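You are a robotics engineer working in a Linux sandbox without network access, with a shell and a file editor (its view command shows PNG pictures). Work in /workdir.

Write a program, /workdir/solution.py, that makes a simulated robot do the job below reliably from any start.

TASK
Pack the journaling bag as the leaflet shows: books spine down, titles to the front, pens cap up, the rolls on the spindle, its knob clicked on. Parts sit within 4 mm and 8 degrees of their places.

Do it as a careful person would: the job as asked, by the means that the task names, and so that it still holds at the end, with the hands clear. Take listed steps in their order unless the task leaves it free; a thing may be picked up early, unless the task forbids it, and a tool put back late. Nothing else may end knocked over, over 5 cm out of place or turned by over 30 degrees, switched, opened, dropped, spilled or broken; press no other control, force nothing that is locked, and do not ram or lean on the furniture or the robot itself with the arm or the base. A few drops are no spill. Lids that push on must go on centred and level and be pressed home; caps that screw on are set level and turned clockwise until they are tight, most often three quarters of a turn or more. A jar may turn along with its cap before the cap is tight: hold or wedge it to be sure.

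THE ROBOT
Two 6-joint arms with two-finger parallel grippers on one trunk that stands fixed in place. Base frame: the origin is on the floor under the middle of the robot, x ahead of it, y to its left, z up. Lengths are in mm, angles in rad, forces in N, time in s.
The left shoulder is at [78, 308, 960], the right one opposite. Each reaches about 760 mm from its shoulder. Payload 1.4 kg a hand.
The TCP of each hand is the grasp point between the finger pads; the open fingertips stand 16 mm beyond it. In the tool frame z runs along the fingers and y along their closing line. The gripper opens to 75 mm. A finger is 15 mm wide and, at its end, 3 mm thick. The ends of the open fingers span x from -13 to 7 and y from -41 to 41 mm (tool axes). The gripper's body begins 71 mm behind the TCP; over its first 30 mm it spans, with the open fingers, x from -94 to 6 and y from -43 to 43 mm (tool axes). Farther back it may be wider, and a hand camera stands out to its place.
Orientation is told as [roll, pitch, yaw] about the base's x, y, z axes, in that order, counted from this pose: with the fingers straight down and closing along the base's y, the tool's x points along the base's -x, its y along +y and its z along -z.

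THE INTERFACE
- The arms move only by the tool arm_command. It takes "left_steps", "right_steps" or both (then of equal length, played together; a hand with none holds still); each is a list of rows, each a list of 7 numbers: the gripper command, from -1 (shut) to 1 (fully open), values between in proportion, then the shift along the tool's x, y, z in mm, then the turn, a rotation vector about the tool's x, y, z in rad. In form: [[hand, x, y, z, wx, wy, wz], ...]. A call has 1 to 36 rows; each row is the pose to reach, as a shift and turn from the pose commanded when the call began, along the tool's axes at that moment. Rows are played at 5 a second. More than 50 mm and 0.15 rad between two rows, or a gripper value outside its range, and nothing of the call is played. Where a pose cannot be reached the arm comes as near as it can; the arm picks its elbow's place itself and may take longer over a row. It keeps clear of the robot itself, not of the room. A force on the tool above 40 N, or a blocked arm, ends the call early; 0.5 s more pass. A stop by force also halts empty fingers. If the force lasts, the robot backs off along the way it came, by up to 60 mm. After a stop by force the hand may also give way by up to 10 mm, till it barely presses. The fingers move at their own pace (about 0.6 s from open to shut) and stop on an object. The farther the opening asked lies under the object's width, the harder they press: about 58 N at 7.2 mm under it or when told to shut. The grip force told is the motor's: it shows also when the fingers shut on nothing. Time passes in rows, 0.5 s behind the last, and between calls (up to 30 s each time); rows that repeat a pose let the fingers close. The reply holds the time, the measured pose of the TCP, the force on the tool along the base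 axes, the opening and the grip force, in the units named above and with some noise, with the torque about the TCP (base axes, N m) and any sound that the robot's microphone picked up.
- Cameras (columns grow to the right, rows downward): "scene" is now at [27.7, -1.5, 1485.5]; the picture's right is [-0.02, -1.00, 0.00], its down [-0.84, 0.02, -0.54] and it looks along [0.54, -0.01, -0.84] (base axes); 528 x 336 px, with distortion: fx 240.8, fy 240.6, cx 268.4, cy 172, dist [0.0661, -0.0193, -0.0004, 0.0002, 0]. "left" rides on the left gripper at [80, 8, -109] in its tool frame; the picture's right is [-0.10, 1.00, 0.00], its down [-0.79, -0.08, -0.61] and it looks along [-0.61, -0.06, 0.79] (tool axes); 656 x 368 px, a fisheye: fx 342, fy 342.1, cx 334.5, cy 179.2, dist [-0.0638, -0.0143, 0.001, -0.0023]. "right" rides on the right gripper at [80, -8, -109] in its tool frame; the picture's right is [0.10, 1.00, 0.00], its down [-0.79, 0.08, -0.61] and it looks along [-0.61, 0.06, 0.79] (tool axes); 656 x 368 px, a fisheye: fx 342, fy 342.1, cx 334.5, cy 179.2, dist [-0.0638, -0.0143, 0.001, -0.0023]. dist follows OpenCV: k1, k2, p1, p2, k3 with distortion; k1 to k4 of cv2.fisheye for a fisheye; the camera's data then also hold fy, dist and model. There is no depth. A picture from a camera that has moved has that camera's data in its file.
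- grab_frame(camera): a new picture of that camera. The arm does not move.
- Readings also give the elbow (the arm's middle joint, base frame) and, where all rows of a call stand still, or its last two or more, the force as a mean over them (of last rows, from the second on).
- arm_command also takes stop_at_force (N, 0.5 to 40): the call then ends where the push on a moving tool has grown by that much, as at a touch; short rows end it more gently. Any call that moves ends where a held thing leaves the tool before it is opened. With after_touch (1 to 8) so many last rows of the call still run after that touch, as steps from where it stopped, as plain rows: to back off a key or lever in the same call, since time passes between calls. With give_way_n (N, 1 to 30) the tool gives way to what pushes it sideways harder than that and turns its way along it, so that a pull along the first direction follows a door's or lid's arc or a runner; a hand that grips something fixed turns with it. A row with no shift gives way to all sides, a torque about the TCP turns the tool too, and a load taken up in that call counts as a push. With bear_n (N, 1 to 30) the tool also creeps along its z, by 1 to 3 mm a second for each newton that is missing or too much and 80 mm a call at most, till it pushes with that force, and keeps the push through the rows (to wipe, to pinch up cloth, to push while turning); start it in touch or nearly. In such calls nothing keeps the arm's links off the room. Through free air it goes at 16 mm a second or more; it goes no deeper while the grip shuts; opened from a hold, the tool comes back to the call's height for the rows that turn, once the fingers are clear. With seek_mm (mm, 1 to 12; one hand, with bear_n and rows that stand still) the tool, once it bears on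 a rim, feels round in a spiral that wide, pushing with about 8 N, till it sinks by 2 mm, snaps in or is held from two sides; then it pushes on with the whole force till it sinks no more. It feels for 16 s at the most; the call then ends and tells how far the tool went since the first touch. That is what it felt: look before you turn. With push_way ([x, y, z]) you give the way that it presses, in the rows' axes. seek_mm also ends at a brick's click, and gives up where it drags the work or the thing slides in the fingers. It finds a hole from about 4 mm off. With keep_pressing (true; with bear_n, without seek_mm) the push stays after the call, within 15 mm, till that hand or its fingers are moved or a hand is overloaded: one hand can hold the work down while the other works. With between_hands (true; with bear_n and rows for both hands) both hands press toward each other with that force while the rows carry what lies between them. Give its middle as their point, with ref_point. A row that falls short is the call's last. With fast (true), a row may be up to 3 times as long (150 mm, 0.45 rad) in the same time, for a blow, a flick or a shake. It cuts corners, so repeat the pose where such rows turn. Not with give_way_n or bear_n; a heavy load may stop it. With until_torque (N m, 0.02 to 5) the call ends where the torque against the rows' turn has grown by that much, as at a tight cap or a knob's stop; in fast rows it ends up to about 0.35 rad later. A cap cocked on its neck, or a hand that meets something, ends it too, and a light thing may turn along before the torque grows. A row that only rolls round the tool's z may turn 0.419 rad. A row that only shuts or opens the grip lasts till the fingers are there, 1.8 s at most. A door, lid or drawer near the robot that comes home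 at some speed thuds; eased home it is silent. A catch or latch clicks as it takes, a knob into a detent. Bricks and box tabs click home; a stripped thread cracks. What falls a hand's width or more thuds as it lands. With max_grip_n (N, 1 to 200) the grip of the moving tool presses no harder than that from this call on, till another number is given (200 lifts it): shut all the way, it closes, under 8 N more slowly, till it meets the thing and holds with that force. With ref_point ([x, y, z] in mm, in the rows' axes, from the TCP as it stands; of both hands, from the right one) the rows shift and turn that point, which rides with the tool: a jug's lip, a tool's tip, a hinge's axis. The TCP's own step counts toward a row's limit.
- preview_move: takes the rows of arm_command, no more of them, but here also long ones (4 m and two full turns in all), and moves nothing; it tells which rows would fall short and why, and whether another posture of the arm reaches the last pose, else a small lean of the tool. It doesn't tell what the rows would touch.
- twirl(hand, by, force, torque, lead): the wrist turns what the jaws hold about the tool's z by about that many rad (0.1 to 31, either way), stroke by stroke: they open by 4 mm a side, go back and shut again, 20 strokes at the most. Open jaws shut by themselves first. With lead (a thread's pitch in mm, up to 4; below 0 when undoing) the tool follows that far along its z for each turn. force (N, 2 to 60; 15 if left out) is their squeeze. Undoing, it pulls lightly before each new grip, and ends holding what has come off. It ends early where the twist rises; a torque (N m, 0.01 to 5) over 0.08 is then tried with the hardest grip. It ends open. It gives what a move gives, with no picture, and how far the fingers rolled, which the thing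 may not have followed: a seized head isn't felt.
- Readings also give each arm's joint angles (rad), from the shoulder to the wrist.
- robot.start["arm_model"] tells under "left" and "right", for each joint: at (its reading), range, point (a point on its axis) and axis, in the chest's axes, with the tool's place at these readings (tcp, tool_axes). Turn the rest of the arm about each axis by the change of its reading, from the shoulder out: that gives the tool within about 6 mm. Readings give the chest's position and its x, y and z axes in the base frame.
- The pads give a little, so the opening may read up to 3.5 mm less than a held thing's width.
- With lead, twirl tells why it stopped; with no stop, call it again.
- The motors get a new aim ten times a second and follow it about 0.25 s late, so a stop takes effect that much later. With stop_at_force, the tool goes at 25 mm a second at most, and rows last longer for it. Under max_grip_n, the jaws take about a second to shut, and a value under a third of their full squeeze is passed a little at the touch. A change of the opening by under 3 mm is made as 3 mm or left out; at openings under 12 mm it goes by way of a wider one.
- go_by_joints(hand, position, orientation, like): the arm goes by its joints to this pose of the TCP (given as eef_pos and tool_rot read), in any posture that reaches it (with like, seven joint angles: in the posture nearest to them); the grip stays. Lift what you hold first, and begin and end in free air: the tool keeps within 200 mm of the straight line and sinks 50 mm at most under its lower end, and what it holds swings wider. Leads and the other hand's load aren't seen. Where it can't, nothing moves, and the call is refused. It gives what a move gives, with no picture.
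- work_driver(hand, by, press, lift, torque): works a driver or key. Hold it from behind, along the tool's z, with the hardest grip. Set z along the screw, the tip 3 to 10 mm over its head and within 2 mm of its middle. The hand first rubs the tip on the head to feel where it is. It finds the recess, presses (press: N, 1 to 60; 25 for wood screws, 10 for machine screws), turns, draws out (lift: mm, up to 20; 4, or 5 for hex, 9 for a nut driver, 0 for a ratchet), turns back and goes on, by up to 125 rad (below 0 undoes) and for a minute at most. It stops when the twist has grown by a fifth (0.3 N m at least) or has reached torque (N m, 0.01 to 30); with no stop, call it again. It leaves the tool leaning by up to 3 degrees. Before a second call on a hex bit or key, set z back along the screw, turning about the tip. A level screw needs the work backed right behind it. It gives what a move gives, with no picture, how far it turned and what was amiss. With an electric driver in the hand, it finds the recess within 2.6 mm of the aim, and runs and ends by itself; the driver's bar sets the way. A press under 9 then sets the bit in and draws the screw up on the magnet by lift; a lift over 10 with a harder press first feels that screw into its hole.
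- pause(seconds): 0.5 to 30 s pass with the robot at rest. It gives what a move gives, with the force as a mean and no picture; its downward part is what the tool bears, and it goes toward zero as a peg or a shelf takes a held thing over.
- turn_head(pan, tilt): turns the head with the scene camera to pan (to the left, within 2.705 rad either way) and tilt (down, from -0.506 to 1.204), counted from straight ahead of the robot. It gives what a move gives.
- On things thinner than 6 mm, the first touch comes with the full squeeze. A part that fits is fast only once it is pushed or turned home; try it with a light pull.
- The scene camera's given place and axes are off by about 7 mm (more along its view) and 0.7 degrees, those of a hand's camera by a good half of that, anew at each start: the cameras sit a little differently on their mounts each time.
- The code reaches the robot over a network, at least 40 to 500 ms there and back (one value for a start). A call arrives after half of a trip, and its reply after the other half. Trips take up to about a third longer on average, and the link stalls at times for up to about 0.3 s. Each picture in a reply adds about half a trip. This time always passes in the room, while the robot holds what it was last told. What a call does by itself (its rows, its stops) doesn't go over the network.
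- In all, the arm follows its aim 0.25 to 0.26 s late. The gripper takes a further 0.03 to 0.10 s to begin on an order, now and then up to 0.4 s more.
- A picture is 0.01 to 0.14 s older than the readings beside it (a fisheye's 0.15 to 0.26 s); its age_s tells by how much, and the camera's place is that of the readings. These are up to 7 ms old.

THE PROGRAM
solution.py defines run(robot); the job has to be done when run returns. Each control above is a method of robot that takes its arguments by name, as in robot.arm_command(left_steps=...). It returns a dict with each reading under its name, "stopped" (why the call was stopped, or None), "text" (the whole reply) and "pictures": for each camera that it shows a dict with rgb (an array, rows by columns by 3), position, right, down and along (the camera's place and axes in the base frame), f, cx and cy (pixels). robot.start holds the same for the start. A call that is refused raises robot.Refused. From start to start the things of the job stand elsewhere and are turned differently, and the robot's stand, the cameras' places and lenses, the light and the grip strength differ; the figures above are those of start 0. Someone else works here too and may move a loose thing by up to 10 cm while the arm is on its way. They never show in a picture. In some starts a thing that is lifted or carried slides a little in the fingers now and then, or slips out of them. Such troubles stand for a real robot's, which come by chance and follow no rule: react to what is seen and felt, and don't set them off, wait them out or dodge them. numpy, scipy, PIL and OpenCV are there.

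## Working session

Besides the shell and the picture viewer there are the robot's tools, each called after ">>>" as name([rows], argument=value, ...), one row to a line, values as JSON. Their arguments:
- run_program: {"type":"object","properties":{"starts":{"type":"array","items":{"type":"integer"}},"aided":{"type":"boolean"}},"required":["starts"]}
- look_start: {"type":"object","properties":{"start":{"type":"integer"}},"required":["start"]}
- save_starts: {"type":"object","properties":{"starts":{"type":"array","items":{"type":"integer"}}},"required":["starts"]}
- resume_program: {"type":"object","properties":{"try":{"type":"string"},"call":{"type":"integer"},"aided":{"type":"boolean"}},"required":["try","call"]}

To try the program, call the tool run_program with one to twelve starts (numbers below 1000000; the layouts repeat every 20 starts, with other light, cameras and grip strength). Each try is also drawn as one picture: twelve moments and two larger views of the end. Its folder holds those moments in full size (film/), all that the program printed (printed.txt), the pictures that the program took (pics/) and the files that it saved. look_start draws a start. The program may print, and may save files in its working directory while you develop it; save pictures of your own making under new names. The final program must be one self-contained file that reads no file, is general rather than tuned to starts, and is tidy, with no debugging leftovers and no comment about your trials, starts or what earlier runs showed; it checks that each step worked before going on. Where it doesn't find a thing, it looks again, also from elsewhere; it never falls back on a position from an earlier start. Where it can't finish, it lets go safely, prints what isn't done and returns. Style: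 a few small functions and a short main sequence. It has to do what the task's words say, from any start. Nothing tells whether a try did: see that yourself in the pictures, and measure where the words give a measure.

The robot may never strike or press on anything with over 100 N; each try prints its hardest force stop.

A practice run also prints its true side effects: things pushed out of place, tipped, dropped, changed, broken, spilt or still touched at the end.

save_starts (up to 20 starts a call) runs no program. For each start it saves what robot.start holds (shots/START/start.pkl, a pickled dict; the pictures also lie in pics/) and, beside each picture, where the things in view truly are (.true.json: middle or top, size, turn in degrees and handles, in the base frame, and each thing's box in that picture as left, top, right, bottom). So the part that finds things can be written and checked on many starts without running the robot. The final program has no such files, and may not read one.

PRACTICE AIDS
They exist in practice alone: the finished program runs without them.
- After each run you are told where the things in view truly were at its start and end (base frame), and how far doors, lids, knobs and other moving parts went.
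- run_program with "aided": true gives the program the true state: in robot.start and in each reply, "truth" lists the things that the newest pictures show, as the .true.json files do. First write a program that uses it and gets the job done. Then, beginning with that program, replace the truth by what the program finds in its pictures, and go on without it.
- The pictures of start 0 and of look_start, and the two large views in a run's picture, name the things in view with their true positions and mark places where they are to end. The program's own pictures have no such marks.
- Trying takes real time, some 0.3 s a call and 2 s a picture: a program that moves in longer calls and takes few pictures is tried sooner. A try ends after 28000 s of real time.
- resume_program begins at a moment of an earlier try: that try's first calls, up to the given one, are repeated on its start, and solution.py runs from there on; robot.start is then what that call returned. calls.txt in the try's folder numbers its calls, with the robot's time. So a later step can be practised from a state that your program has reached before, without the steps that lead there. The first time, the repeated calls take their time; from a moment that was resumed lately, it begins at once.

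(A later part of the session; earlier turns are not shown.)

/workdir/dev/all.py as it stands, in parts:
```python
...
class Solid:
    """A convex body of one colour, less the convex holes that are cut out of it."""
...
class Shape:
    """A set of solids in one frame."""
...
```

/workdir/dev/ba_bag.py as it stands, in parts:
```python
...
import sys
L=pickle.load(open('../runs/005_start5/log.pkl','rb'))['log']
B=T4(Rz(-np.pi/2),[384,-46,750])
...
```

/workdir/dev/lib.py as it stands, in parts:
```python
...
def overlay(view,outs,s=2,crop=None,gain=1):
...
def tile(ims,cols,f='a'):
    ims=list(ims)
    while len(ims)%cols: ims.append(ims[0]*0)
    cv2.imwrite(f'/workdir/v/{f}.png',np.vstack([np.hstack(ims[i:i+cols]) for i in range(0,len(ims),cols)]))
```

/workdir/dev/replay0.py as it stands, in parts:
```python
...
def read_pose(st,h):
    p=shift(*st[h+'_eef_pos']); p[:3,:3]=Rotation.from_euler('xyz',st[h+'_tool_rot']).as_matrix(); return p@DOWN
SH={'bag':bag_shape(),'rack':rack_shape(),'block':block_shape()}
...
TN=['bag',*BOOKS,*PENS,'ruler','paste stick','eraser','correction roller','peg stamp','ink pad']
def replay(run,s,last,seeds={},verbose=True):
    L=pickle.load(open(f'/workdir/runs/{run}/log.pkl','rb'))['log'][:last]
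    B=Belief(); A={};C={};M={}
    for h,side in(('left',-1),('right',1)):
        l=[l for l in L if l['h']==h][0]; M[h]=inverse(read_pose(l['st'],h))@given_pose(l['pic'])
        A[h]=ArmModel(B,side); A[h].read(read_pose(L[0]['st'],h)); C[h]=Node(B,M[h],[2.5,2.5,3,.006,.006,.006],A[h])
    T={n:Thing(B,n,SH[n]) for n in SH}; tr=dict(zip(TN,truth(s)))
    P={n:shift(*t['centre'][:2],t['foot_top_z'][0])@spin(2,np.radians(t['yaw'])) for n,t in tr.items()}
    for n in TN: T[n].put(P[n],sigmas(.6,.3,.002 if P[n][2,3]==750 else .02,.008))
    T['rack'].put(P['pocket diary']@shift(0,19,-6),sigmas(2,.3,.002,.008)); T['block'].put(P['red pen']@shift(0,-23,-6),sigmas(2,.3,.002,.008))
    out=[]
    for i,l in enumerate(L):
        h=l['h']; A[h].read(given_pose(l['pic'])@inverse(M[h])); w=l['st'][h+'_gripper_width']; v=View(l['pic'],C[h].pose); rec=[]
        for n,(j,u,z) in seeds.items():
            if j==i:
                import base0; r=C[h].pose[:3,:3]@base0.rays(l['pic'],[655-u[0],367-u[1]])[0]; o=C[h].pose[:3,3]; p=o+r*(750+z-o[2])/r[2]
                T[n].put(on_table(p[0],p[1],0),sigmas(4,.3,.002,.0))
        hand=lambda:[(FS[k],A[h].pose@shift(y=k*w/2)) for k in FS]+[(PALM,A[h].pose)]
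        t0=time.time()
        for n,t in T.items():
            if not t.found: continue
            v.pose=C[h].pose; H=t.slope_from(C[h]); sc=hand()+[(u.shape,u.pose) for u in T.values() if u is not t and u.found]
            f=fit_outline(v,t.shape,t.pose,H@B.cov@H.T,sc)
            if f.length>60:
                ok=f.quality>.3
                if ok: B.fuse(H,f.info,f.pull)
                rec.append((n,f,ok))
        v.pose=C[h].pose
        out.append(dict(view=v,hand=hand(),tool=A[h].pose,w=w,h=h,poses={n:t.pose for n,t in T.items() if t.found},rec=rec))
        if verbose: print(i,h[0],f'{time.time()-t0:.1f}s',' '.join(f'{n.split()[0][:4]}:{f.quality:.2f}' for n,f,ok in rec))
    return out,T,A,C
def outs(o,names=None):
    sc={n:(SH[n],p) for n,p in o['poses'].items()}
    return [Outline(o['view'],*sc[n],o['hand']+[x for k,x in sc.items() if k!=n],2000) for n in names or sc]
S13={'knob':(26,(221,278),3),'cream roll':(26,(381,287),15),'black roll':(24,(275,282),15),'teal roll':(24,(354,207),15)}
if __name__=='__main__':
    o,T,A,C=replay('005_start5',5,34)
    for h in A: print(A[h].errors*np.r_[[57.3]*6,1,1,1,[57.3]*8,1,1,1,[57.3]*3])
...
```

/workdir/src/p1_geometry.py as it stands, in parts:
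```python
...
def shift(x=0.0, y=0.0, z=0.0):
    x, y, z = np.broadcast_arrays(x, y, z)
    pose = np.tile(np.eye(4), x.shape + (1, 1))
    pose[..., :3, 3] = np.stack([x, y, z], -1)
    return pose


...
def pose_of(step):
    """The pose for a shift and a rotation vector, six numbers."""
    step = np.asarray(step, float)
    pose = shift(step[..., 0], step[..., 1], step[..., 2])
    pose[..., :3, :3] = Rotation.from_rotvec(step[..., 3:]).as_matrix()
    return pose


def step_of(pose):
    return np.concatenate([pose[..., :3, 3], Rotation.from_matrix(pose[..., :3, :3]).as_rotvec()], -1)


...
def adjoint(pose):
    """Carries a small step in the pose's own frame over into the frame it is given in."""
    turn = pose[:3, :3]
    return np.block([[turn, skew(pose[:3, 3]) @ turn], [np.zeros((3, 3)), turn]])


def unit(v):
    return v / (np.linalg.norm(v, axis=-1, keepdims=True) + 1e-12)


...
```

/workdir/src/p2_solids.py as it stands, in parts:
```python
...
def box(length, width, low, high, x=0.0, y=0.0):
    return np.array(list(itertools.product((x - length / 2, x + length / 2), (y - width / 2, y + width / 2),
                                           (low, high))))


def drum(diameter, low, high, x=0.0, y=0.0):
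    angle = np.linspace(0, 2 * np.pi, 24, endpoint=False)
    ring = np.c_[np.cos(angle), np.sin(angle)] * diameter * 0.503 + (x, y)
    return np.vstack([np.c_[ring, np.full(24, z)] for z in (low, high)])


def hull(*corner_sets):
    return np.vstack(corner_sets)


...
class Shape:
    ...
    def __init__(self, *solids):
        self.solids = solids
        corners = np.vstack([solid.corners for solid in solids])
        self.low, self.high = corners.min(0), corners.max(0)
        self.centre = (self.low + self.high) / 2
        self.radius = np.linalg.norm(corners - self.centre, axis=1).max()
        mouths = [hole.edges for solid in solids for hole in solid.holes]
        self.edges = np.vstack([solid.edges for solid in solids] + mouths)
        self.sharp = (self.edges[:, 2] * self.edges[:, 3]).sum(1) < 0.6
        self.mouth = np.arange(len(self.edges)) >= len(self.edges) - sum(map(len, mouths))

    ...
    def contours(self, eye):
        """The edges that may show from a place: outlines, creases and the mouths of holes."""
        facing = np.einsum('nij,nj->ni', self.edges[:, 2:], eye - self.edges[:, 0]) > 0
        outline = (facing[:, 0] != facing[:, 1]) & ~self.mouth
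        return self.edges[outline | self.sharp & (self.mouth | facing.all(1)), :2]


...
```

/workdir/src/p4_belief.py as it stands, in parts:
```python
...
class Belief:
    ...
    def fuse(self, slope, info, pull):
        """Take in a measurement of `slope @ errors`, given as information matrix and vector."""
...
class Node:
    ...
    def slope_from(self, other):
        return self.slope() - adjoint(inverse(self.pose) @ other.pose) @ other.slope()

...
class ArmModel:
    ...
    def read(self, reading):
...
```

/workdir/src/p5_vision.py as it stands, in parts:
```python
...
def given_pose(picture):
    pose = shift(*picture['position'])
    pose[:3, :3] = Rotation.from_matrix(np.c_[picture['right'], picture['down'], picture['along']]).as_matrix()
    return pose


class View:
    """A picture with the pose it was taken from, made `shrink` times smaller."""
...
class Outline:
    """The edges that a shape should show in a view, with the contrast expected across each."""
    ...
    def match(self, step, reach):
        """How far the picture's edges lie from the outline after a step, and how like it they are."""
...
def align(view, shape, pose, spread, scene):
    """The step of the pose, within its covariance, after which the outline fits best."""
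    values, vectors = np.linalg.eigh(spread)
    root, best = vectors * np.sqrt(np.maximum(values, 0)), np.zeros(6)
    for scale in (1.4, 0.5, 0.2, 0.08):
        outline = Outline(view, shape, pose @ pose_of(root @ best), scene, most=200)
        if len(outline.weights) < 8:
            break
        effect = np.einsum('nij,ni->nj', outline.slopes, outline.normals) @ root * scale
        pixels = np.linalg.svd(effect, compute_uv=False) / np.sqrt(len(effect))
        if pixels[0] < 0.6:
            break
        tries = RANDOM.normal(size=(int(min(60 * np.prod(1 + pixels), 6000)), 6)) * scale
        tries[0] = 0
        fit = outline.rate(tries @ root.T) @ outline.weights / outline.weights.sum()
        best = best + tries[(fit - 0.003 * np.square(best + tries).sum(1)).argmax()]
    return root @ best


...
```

View /workdir/v/a.png

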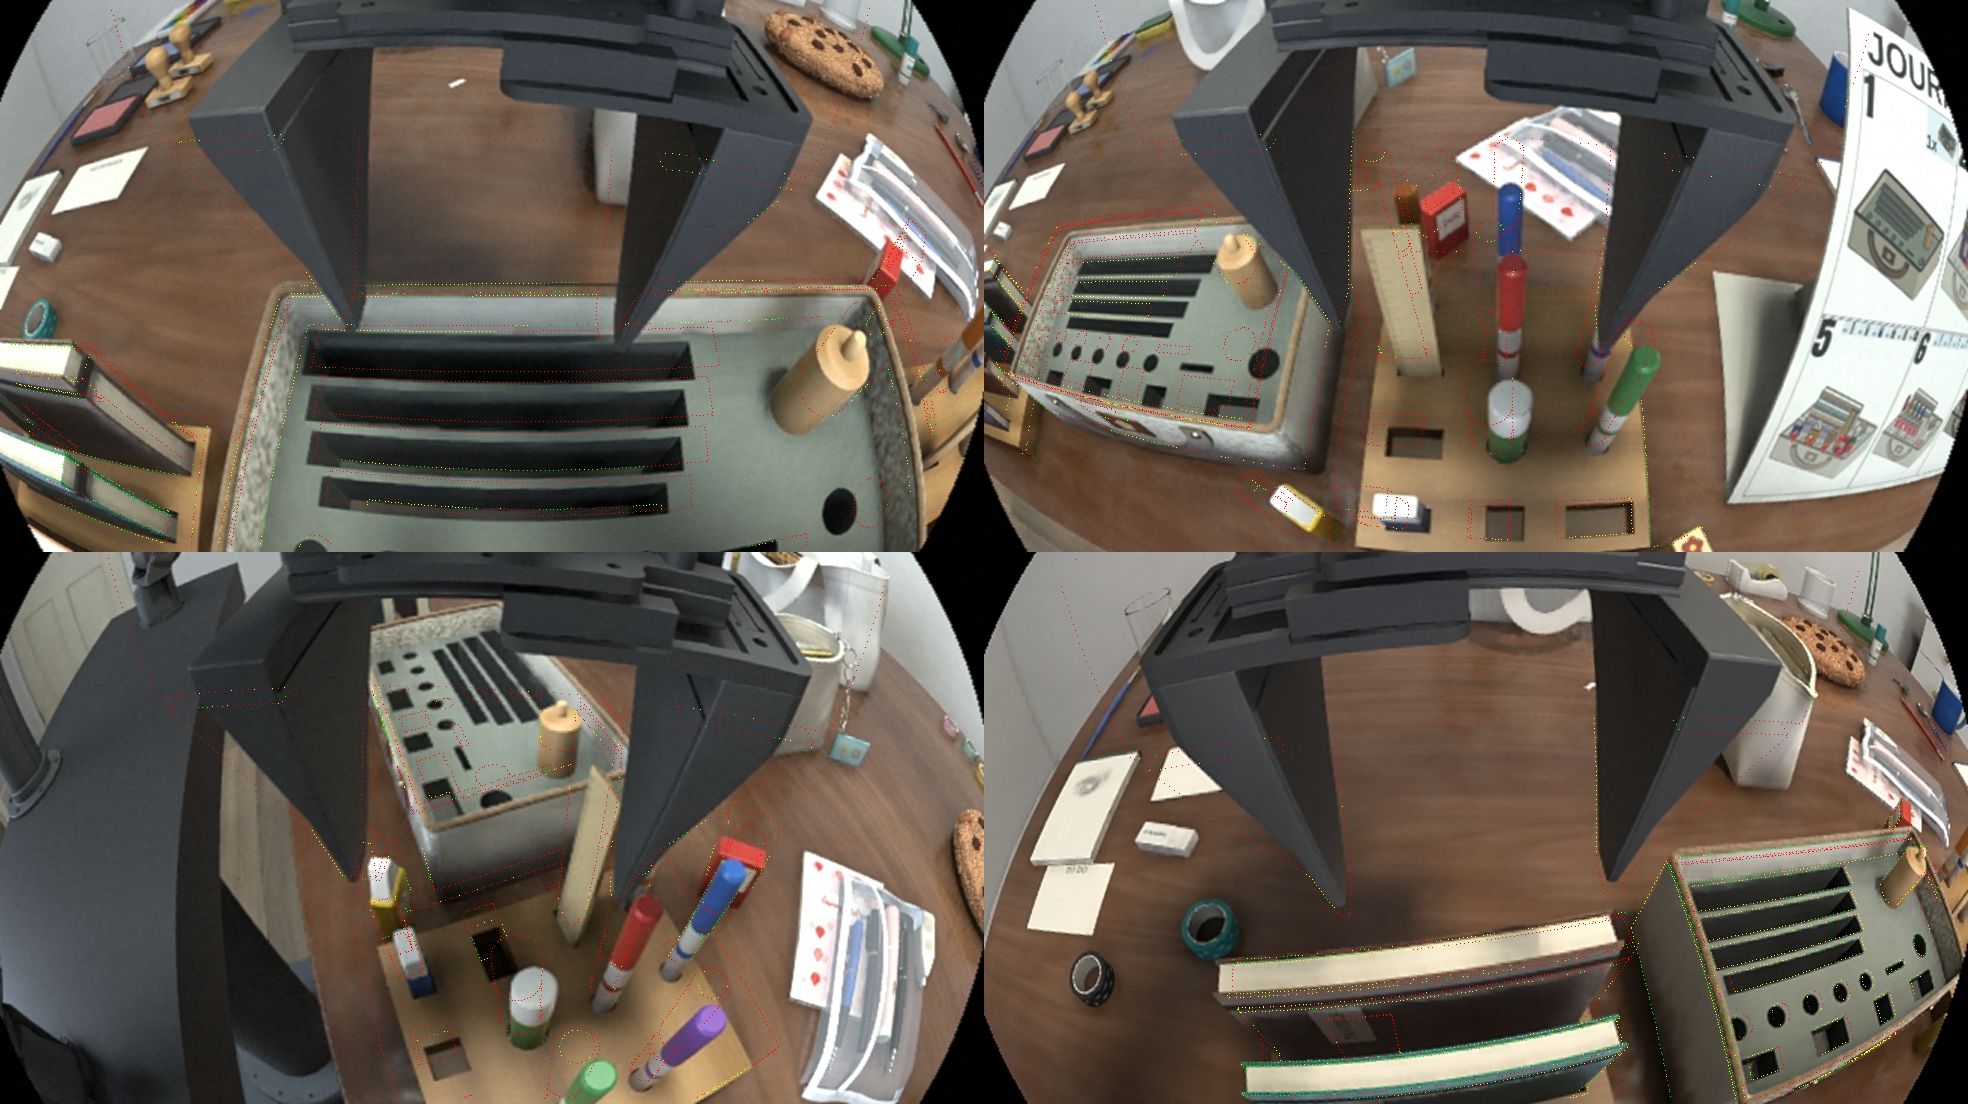

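```bash
cd /workdir/dev && python - <<'E'
s=open('replay0.py').read()
s=s.replace("    out=[]\n    for i,l in enumerate(L):\n","""    out=[]
    if s==5:
        for i,Tco in pickle.load(open('bag.pkl','rb'))[1].items():
            h=L[i]['h']; A[h].read(given_pose(L[i]['pic'])@inverse(M[h])); I=np.diag(np.array([1,1,2,.01,.01,.005])**-2.)
            B.fuse(T['bag'].slope_from(C[h]),I,I@step_of(inverse(T['bag'].pose)@C[h].pose@Tco@shift(z=54-DECK_Z)))
    for i in order or range(len(L)):
        l=L[i]
""").replace("verbose=True)","verbose=True,order=None,use=None)").replace("ok=f.quality>.3","ok=f.quality>.3 and (use is None or n in use)").replace("out.append(dict(view","out.append(dict(i=i,view")
s=s[:s.index("if __name__")]
open('replay0.py','w').write(s)
E
cat > shapefit.py <<'E'
from replay0 import *
def refit(shape,obs,iters=5,free=(.4,.4,.5,.003,.003,.003),prior=2.,verbose=True,glob=None):
    "obs: [(view,pose,scene)]; per-solid bounding boxes"
    items=[]
    for i,s in enumerate(shape.solids): items.append((i,None,s))
    for i,s in enumerate(shape.solids): items+=[(i,k,h) for k,h in enumerate(s.holes)]
    b0=np.array([np.r_[s.corners.min(0),s.corners.max(0)] for _,_,s in items]); b=b0.copy(); n=b.size
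    steps=np.zeros((len(obs),6))
    def build():
        def sc(j): c=items[j][2].corners; return b[j,:3]+(c-b0[j,:3])/(b0[j,3:]-b0[j,:3])*(b[j,3:]-b[j,:3])
        return Shape(*[Solid(sc(i),s.colour,*[Solid(sc(j),h.colour) for j,(p,k,h) in enumerate(items) if p==i and k is not None]) for i,s in enumerate(shape.solids)])
    for it in range(iters):
        sh=build(); own=np.concatenate([np.full(len(s.edges),j) for j,s in enumerate(list(sh.solids)+[h for s in sh.solids for h in s.holes])]); tree=cKDTree(sh.edges[:,0])
        Hs=np.eye(n)/prior**2; g=(b0-b).ravel()/prior**2; keep=[]; reach=[5,4,3,2,2,1.5,1.5][min(it+max(0,5-iters),6)]; Q=[]
        for v,(view,pose,scene) in enumerate(obs):
            o=Outline(view,sh,pose@pose_of(steps[v]),scene,1500)
            if len(o.pixels)<10: keep.append(None); continue
            d,l=o.match(np.zeros(6),reach); J=np.einsum('nij,ni->nj',o.slopes,o.normals); j=own[tree.query(o.points)[1]]
            u=(o.points-b[j,:3])/(b[j,3:]-b[j,:3]); A=np.zeros((len(d),len(items),6)); r=np.arange(len(d))
            A[r,j,:3]=J[:,:3]*(1-u); A[r,j,3:]=J[:,:3]*u
            for k,(p,hk,_) in enumerate(items):
                if hk is not None: A[:,p,5]+=A[:,k,5]; A[:,k,5]=0; A[:,k,2]=0
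            A=A.reshape(len(d),-1); w=l/(1+(d/(.4*reach))**2)/1.**2; Q.append(np.mean(l*np.exp(-d*d)))
            D=J.T*w@J+np.diag(np.array(free)**-2.); e=J.T*w@d-steps[v]/np.square(free); Cc=A.T*w@J
            Hs+=A.T*w@A-Cc@np.linalg.solve(D,Cc.T); g+=A.T*w@d-Cc@np.linalg.solve(D,e); keep.append((D,e,Cc))
        x=np.linalg.solve(Hs,g); b+=x.reshape(-1,6)
        for k,(p,hk,_) in enumerate(items):
            if hk is not None: b[k,5]=b[p,5]+.01
        b[:,3:]=np.maximum(b[:,3:],b[:,:3]+.2)
        for v,k in enumerate(keep):
            if k: steps[v]+=np.linalg.solve(k[0],k[1]-k[2].T@x)
    sd=np.sqrt(np.diag(inverse(Hs))).reshape(-1,6)
    if verbose:
        print(' quality %.2f views %d'%(np.mean(Q),len(Q)))
        for j,(p,k,_) in enumerate(items):
            f=lambda i:f"{b[j,i]:.1f}{'?' if sd[j,i]>.7 else ''}"
            print(f"  {p}{'' if k is None else '.%d'%k} size {b[j,3]-b[j,0]:.1f} x {b[j,4]-b[j,1]:.1f} at {(b[j,3]+b[j,0])/2:.1f},{(b[j,4]+b[j,1])/2:.1f} | x {f(0)}..{f(3)} y {f(1)}..{f(4)} z {f(2)}..{f(5)}")
    return build(),steps
def observations(o,name,minlen=60):
    return [(x['view'],x['poses'][name],x['hand']+[(SH[k],p) for k,p in x['poses'].items() if k!=name]) for x in o if any(n==name and f.length>minlen for n,f,_ in x['rec'])]
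if __name__=='__main__':
    o,T,A,C=replay('005_start5',5,34,use=['bag'],verbose=False)
    for h in A: print(A[h].errors*np.r_[[57.3]*6,1,1,1,[57.3]*8,1,1,1,[57.3]*3])
    for n in('bag','rack','block'):
        print(n); SH[n],_=refit(SH[n],observations(o,n),7,prior=3.)
    tile([overlay(o[i]['view'],outs(o[i])+[Outline(o[i]['view'],*f,o[i]['hand']) for f in o[i]['hand']],1.5) for i in(5,16,17,32)],2)
E
time python shapefit.py
```

```text
[  0.92   3.41  -1.4   -0.24  -1.36  -0.14  -3.1    6.64 -15.21   1.06  -2.07   0.13  -2.44  -1.68  -2.81   0.01  -0.21   0.09   0.34   0.21  -0.16   0.11  -0.03]
[-1.05 -0.57 -0.41  1.32 -1.9   2.89  6.56 -1.29 -3.3   0.63 -0.23 -0.12  1.4   0.8   0.77  0.04 -0.16 -0.    0.    0.    0.    0.    0.  ]
bag
 quality 0.29 views 33
  0 size 270.0 x 146.6 at 0.2,0.9 | x -134.8..135.2 y -72.4..74.2 z 3.1..79.8
  1 size 270.1 x 148.7 at 0.3,0.4 | x -134.8..135.3 y -73.9..74.7 z 80.0..80.2
  2 size 262.0 x 142.0 at 0.0,0.0 | x -131.0?..131.0? y -71.0?..71.0? z 3.0?..56.0?
  3 size 27.1 x 27.6 at 86.4,34.1 | x 72.9..99.9 y 20.3..47.9 z 56.6?..102.7
  4 size 7.0 x 7.0 at 86.1,34.5 | x 82.6..89.6 y 31.0..38.0 z 101.0?..112.1
  5 size 45.2 x 0.2 at 0.6,-73.0 | x -22.0?..23.2 y -73.1..-72.9 z 39.7?..64.0?
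  0.0 size 264.0 x 140.2 at -0.5,-0.9 | x -132.5?..131.5? y -71.0?..69.2? z 3.0?..79.9?
  1.0 size 267.9 x 140.9 at -0.4,-0.6 | x -134.3..133.6 y -71.1?..69.9? z 76.0?..80.1?
  2.0 size 128.0 x 12.0 at -43.0,1.4 | x -107.0?..21.0? y -4.6?..7.4? z 10.0?..56.0?
  2.1 size 143.0 x 14.0 at -43.0,18.8 | x -114.5?..28.5? y 11.8?..25.8? z 10.0?..56.0?
  2.2 size 151.0 x 16.0 at -43.0,38.1 | x -118.5?..32.5? y 30.1?..46.1? z 10.0?..56.0?
  2.3 size 163.0 x 18.0 at -43.0,59.4 | x -124.5?..38.5? y 50.4?..68.4? z 10.0?..56.0?
  2.4 size 13.9 x 13.9 at -108.0,-25.7 | x -114.9?..-101.1? y -32.6?..-18.8? z 10.0?..56.0?
  2.5 size 13.9 x 13.9 at -78.0,-25.7 | x -84.9?..-71.1? y -32.6?..-18.8? z 10.0?..56.0?
  2.6 size 13.9 x 13.9 at -48.0,-25.7 | x -54.9?..-41.1? y -32.6?..-18.8? z 10.0?..56.0?
  2.7 size 13.9 x 13.9 at -18.0,-25.7 | x -24.9?..-11.1? y -32.6?..-18.8? z 10.0?..56.0?
  2.8 size 13.9 x 13.9 at 12.0,-25.7 | x 5.1?..18.9? y -32.6?..-18.8? z 10.0?..56.0?
  2.9 size 21.7 x 21.7 at 103.5,-18.8 | x 92.6?..114.4? y -29.7?..-7.9? z 10.0?..56.0?
  2.10 size 27.7 x 5.4 at 53.7,-25.7 | x 39.9?..67.5? y -28.4?..-23.0? z 10.0?..56.0?
  2.11 size 24.0 x 14.0 at -98.0,-51.6 | x -110.0?..-86.0? y -58.6?..-44.6? z 10.0?..56.0?
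  2.12 size 32.0 x 18.0 at -38.0,-51.6 | x -54.0?..-22.0? y -60.6?..-42.6? z 10.0?..56.0?
  2.13 size 20.0 x 20.0 at 23.8,-51.6 | x 13.8?..33.8? y -61.6?..-41.6? z 10.0?..56.0?
  2.14 size 38.0 x 19.0 at 87.6,-51.6 | x 68.6?..106.6? y -61.1?..-42.1? z 10.0?..56.0?
rack
 quality 0.14 views 19
  0 size 184.0 x 160.1 at 0.2,0.4 | x -91.8?..92.2 y -79.6..80.5 z 5.4..31.2
  0.0 size 127.3 x 10.0 at -0.3,-57.8 | x -64.0?..63.4? y -62.8?..-52.8? z 6.0?..31.2?
  0.1 size 142.2 x 16.1 at -1.0,-17.2 | x -72.1?..70.1? y -25.2..-9.1 z 6.0?..31.2?
  0.2 size 147.9 x 16.3 at -1.2,19.1 | x -75.2?..72.7 y 10.9..27.2 z 6.0?..31.2?
  0.3 size 161.0 x 18.9 at -1.0,58.1 | x -81.5?..79.5 y 48.6..67.6? z 6.0?..31.2?
block
 quality 0.16 views 22
  0 size 159.7 x 186.0 at 0.3,1.0 | x -79.6..80.1 y -92.1..94.0 z -3.2?..36.1
  0.0 size 13.8 x 14.2 at 1.1,21.2 | x -5.8..8.0 y 14.1..28.3? z 6.0?..36.1?
  0.1 size 15.0 x 15.6 at -50.1,68.4 | x -57.6..-42.6 y 60.6..76.2? z 6.0?..36.1?
  0.2 size 15.3 x 15.9 at 52.6,-24.3 | x 44.9?..60.2? y -32.2..-16.3? z 6.0?..36.1?
  0.3 size 13.1 x 15.1 at 0.8,67.4 | x -5.7..7.3? y 59.8..74.9? z 6.0?..36.1?
  0.4 size 13.9 x 16.0 at 52.7,21.1 | x 45.7..59.6 y 13.1..29.0? z 6.0?..36.1?
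  0.5 size 22.4 x 22.5 at 0.4,-24.0 | x -10.8..11.6 y -35.2..-12.8 z 18.0?..36.1?
  0.6 size 28.3 x 3.9 at -50.7,21.0 | x -64.8..-36.5 y 19.0..23.0 z 18.0?..36.1?
  0.7 size 23.9 x 14.4 at -51.9,-69.2 | x -63.9..-39.9 y -76.4..-62.1 z 18.0?..36.1?
  0.8 size 32.3 x 18.4 at -51.6,-23.4 | x -67.7..-35.4 y -32.6..-14.2 z 18.0?..36.1?
  0.9 size 20.6 x 20.7 at -0.2,-69.9 | x -10.5..10.1 y -80.2..-59.5 z 18.0?..36.1?
  0.10 size 38.3 x 19.7 at 51.6,-70.6 | x 32.4..70.8 y -80.4..-60.7 z 18.0?..36.1?
real	0m16.292s
user	0m29.466s
sys	0m0.435s
```

View /workdir/v/a.png

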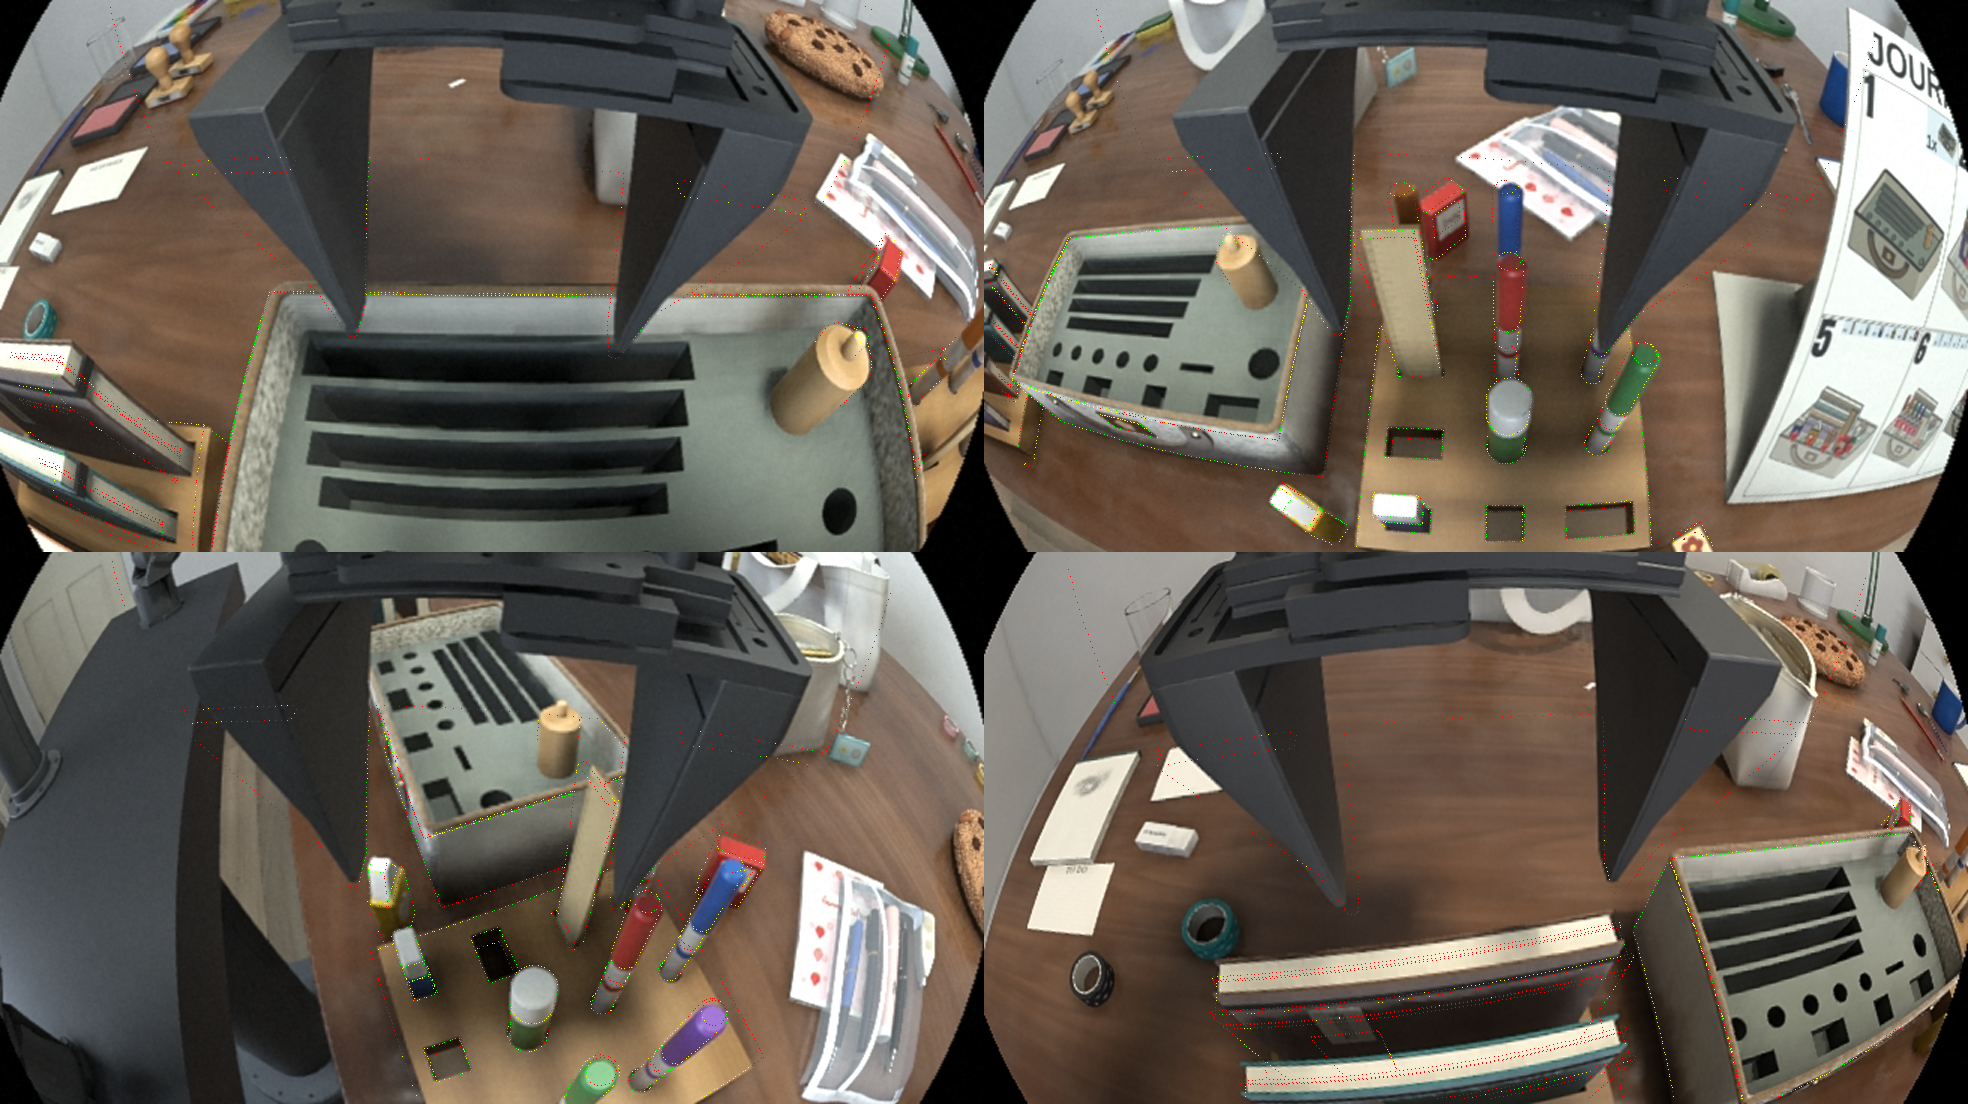

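```bash
cd /workdir/dev && cat > t.py <<'E'
from replay0 import *
L=pickle.load(open('../runs/005_start5/log.pkl','rb'))['log']
def c(l,x,y,w,h,s,g=1.): 
    im=cv2.resize(np.clip(l['pic']['rgb'][::-1,::-1,::-1][y:y+h,x:x+w]*g,0,255).astype('uint8'),None,fx=s,fy=s,interpolation=cv2.INTER_CUBIC)
    for u in range(-x%20,w,20): cv2.putText(im,str(x+u),(u*s,10),0,.35,(0,255,255)); cv2.line(im,(u*s,0),(u*s,18),(0,255,255))
    for u in range(-y%20,h,20): cv2.putText(im,str(y+u),(0,u*s),0,.35,(0,255,255)); cv2.line(im,(0,u*s),(18,u*s),(0,255,255))
    return im
tile([np.vstack([c(L[5],110,0,450,250,4,1.7),np.hstack([c(L[5],480,180,150,100,6),c(L[16],60,230,150,100,6)])])],1)
E
python t.py
```

```text
(no output)
```

View /workdir/v/a.png

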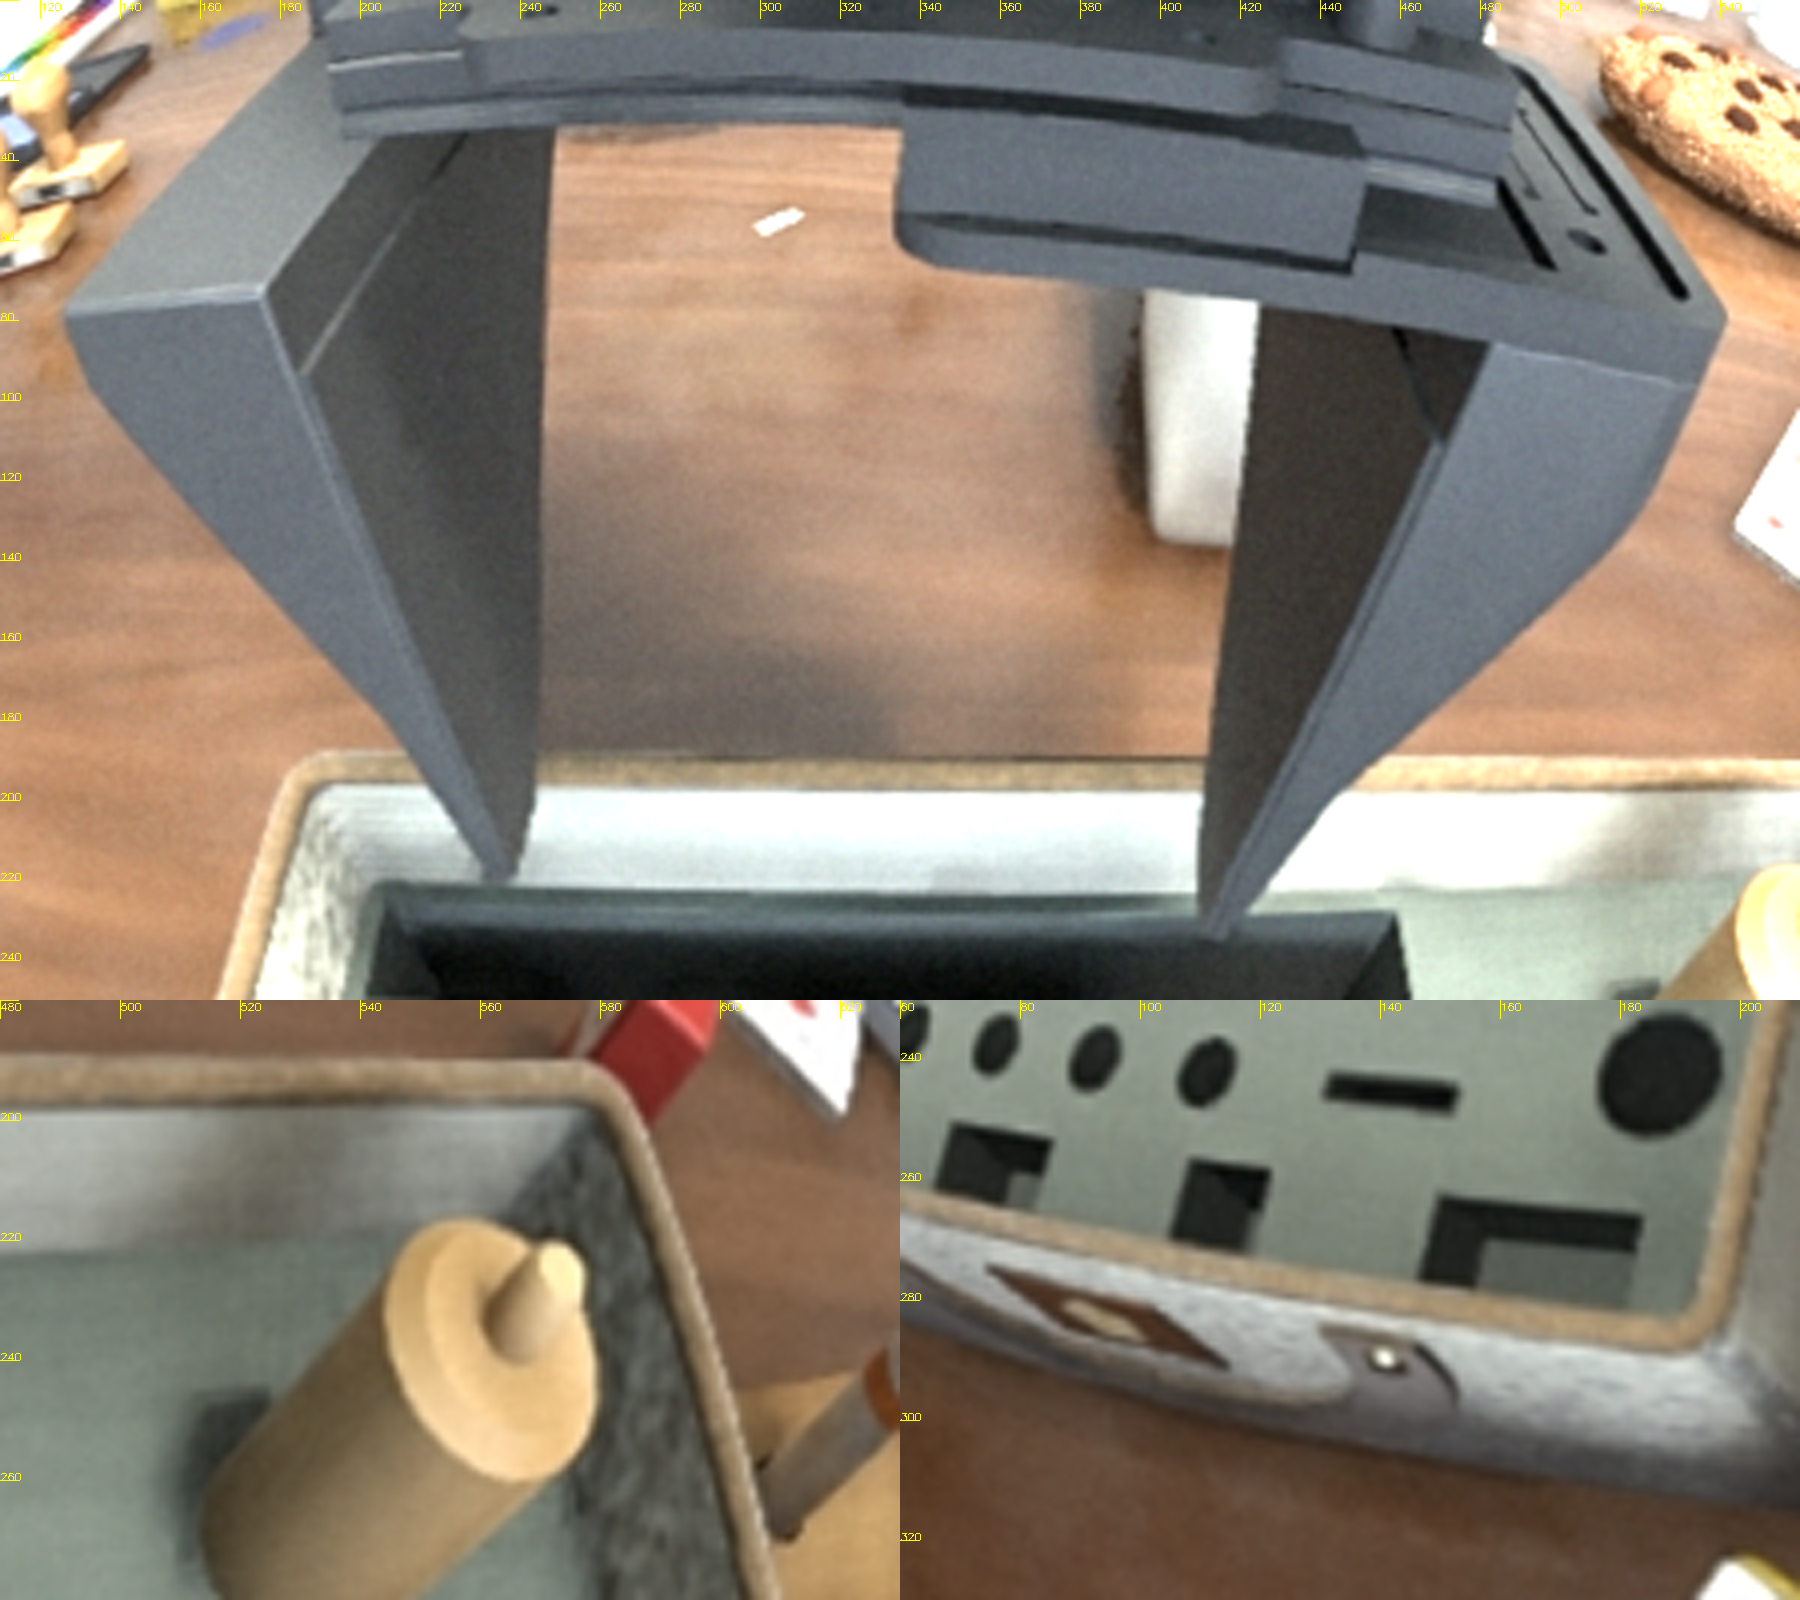

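```bash
cd /workdir && python - <<'E'
s=open('src/p2_solids.py').read()
s=s.replace("""        mouths = [hole.edges for solid in solids for hole in solid.holes]
""","""        mouths = [hole.edges[hole.edges[:, 0, 2] > hole.corners[:, 2].max() - 1e-3] for solid in solids for hole in solid.holes]
""").replace("""        self.sharp = (self.edges[:, 2] * self.edges[:, 3]).sum(1) < 0.6
""","").replace('''"""The edges that may show from a place: outlines, creases and the mouths of holes."""''','''"""The edges that may show from a place: the solids' outlines and the mouths of their holes."""''').replace("""        outline = (facing[:, 0] != facing[:, 1]) & ~self.mouth
        return self.edges[outline | self.sharp & (self.mouth | facing.all(1)), :2]""","""        return self.edges[(facing[:, 0] != facing[:, 1]) | self.mouth, :2]""")
s=s.replace("def drum(diameter, low, high, x=0.0, y=0.0):\n    angle = np.linspace(0, 2 * np.pi, 24, endpoint=False)","def drum(diameter, low, high, x=0.0, y=0.0):\n    angle = np.linspace(0, 2 * np.pi, 24, endpoint=False)")
open('src/p2_solids.py','w').write(s)
E
cat > dev/shapefit.py <<'E'
from replay0 import *
_init=Solid.__init__
def _keep(self,corners,*a): _init(self,corners,*a); self.raw=np.array(corners,float)
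Solid.__init__=_keep
def allsolids(sh): return list(sh.solids)+[h for s in sh.solids for h in s.holes]
def displacement(build,p):
    "shape and, per edge sample, d point / d params"
    sh=build(**p); S=allsolids(sh); D=[]
    dC=[[t.raw-s.raw for s,t in zip(S,allsolids(build(**{**p,k:p[k]+.05})))] for k in p]; P=[]
    for j,s in enumerate(S):
        rel=s.raw[None]-s.edges[:,None,0]; t=unit(s.edges[:,1])[:,None]; al=(rel*t).sum(-1); on=np.linalg.norm(rel-al[...,None]*t,axis=-1)<1e-3
        a=np.where(on,al,1e9).argmin(1); b=np.where(on,al,-1e9).argmax(1); r=np.arange(len(a)); u=(-al[r,a]/(al[r,b]-al[r,a]))[:,None,None]
        d=np.stack([c[j] for c in dC],-1)/.05; D.append(d[a]*(1-u)+d[b]*u); P.append(s.edges[:,0])
    return sh,np.vstack(D),cKDTree(np.vstack(P))
def refit(builds,p0,obs,reaches=(5,4,3,2,2,1.5),free=(.4,.4,.5,.003,.003,.003),prior=3.,gfree=None):
    "obs: groups; a group is a list of (key,view,pose,scene) that share one small step, in the frame `anchor`"
    p=dict(p0); n=len(p); steps=np.zeros((len(obs),6))
    for reach in reaches:
        M={k:displacement(b,p) for k,b in builds.items()}; x=np.array([p[k]-p0[k] for k in p])
        Hs=np.eye(n)/prior**2; g=-x/prior**2; keep=[]; Q=[]
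        for v,(anchor,group) in enumerate(obs):
            A=[];J=[];d=[];l=[]
            for key,view,pose,scene in group:
                sh,D,tree=M[key]; an=anchor(view); pose2=an@pose_of(steps[v])@inverse(an)@pose
                o=Outline(view,sh,pose2,scene,1500)
                if len(o.pixels)<10: continue
                dd,ll=o.match(np.zeros(6),reach); j=np.einsum('nij,ni->nj',o.slopes,o.normals)
                A.append(np.einsum('ni,nik->nk',j[:,:3],D[tree.query(o.points)[1]])); J.append(j@adjoint(inverse(pose)@an)); d.append(dd); l.append(ll)
            if not A: keep.append(None); continue
            A,J,d,l=np.vstack(A),np.vstack(J),np.concatenate(d),np.concatenate(l)
            w=l/(1+(d/(.4*reach))**2); Q.append(np.mean(l*np.exp(-d*d)))
            D=J.T*w@J+np.diag(np.array(free)**-2.); e=J.T*w@d-steps[v]/np.square(free); Cc=A.T*w@J
            Hs+=A.T*w@A-Cc@np.linalg.solve(D,Cc.T); g+=A.T*w@d-Cc@np.linalg.solve(D,e); keep.append((D,e,Cc))
        x=np.linalg.solve(Hs,g); p={k:p[k]+dx for k,dx in zip(p,x)}
        for v,k in enumerate(keep):
            if k: steps[v]+=np.linalg.solve(k[0],k[1]-k[2].T@x)
    sd=np.sqrt(np.diag(inverse(Hs)))
    print(' q %.2f n %d '%(np.mean(Q),len(Q)),', '.join(f"{k}={p[k]:.1f}{'?' if s>.5 else ''}" for k,s in zip(p,sd)))
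    return p,steps
def observations(o,name,minlen=60,key=0):
    return [(lambda v,p=x['poses'][name]:p,[(key,x['view'],x['poses'][name],x['hand']+[(SH[k],p) for k,p in x['poses'].items() if k!=name])]) for x in o if any(n==name and f.length>minlen for n,f,_ in x['rec'])]
E
cat > dev/fit_finger.py <<'E'
from shapefit import *
def sec(side,z,near,far,inner,outer): return np.array([(x,side*y,z) for x in(near,far) for y in(inner,outer)],float)
def finger(side,z0,n0,f0,i0,o0,z1,n1,f1,i1,o1,z2,n2,f2,i2,o2,z3,n3,i3,o3):
    S=[sec(side,z0,n0,f0,i0,o0),sec(side,z1,n1,f1,i1,o1),sec(side,z2,n2,f2,i2,o2),sec(side,z3,n3,-75,i3,o3)]
    return Shape(*[Solid(hull(a,b),STEEL) for a,b in zip(S,S[1:])])
p0=dict(z0=16,n0=6,f0=-6,i0=0,o0=2.8,z1=-3,n1=6,f1=-24,i1=.7,o1=6.5,z2=-42,n2=6,f2=-64,i2=2.4,o2=28,z3=-54,n3=6,i3=3,o3=32)
PALM=Shape(Solid(box(100,86,-101,-70,-44),STEEL),Solid(box(10,70,-70,-58,0,30),STEEL))
obs=[]
def items(pic,tool,w,h):
    v=View(pic,given_pose(pic)); v.tool=tool
    return [(k,v,tool@shift(y=k*w/2),[(PALM,tool)]) for k in(-1,1)]
for s in range(20):
    d=pickle.load(open(f'../shots/{s}/start.pkl','rb'))
    for h in('left','right'): obs.append((lambda v:v.pose,items(d['pictures'][h],read_pose(d,h),d[h+'_gripper_width'],h)))
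for run,ids in(('008_start13',[2,6,14,18,19,20,21]),('008_start13',[24,26,33,34,35,36]),('005_start5',[0,5,15]),('005_start5',[19,30,32])):
    L=pickle.load(open(f'../runs/{run}/log.pkl','rb'))['log']
    obs.append((lambda v:v.pose,sum([items(L[i]['pic'],read_pose(L[i]['st'],L[i]['h']),L[i]['st'][L[i]['h']+'_gripper_width'],0) for i in ids],[])))
bs={k:functools.partial(finger,k) for k in(-1,1)}
p,st=refit(bs,p0,obs,(12,10,8,6,5,4,3,2,2,1.5),free=(2.5,2.5,3,.006,.006,.006),prior=1.)
print(st[:40:2].mean(0)*[1,1,1,57,57,57],st[1:40:2].mean(0)*[1,1,1,57,57,57],st.std(0)*[1,1,1,57,57,57]); print(st[40:]*[1,1,1,57,57,57])
ims=[]
for g,k in((40,0),(40,10),(43,2),(41,8)):
    os_=[]
    for key,v,pose,sc in obs[g][1][k:k+2]: os_.append(Outline(v,bs[key](**p),v.pose@pose_of(st[g])@inverse(v.pose)@pose,sc,1500))
    ims.append(overlay(v,os_,2,gain=1.5)[:500,200:1120])
tile(ims,2)
E
cd dev; time python fit_finger.py
```

```text
 q 0.25 n 44  z0=16.8, n0=6.7, f0=-5.1, i0=0.3, o0=3.2, z1=-2.5, n1=3.0, f1=-21.2, i1=0.4, o1=9.1, z2=-42.6?, n2=4.5, f2=-64.7?, i2=4.6, o2=23.8, z3=-57.1, n3=4.1, i3=3.1?, o3=30.2
[-0.37 -0.1   0.16  0.05  0.04  0.11] [ 0.3   1.31  0.34  0.03 -0.08 -0.17] [1.7  1.96 4.49 0.21 0.24 0.32]
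[[-1.16  0.46 -4.89 -0.96  1.16  0.54]
 [-2.17 -2.56 -2.01 -0.22 -0.12 -0.92]
 [-1.04  0.95 -0.09 -0.16 -0.31 -0.21]
 [-2.57  1.58 -3.5  -0.03 -0.2  -0.05]]
real	0m4.042s
user	0m3.415s
sys	0m0.721s
```

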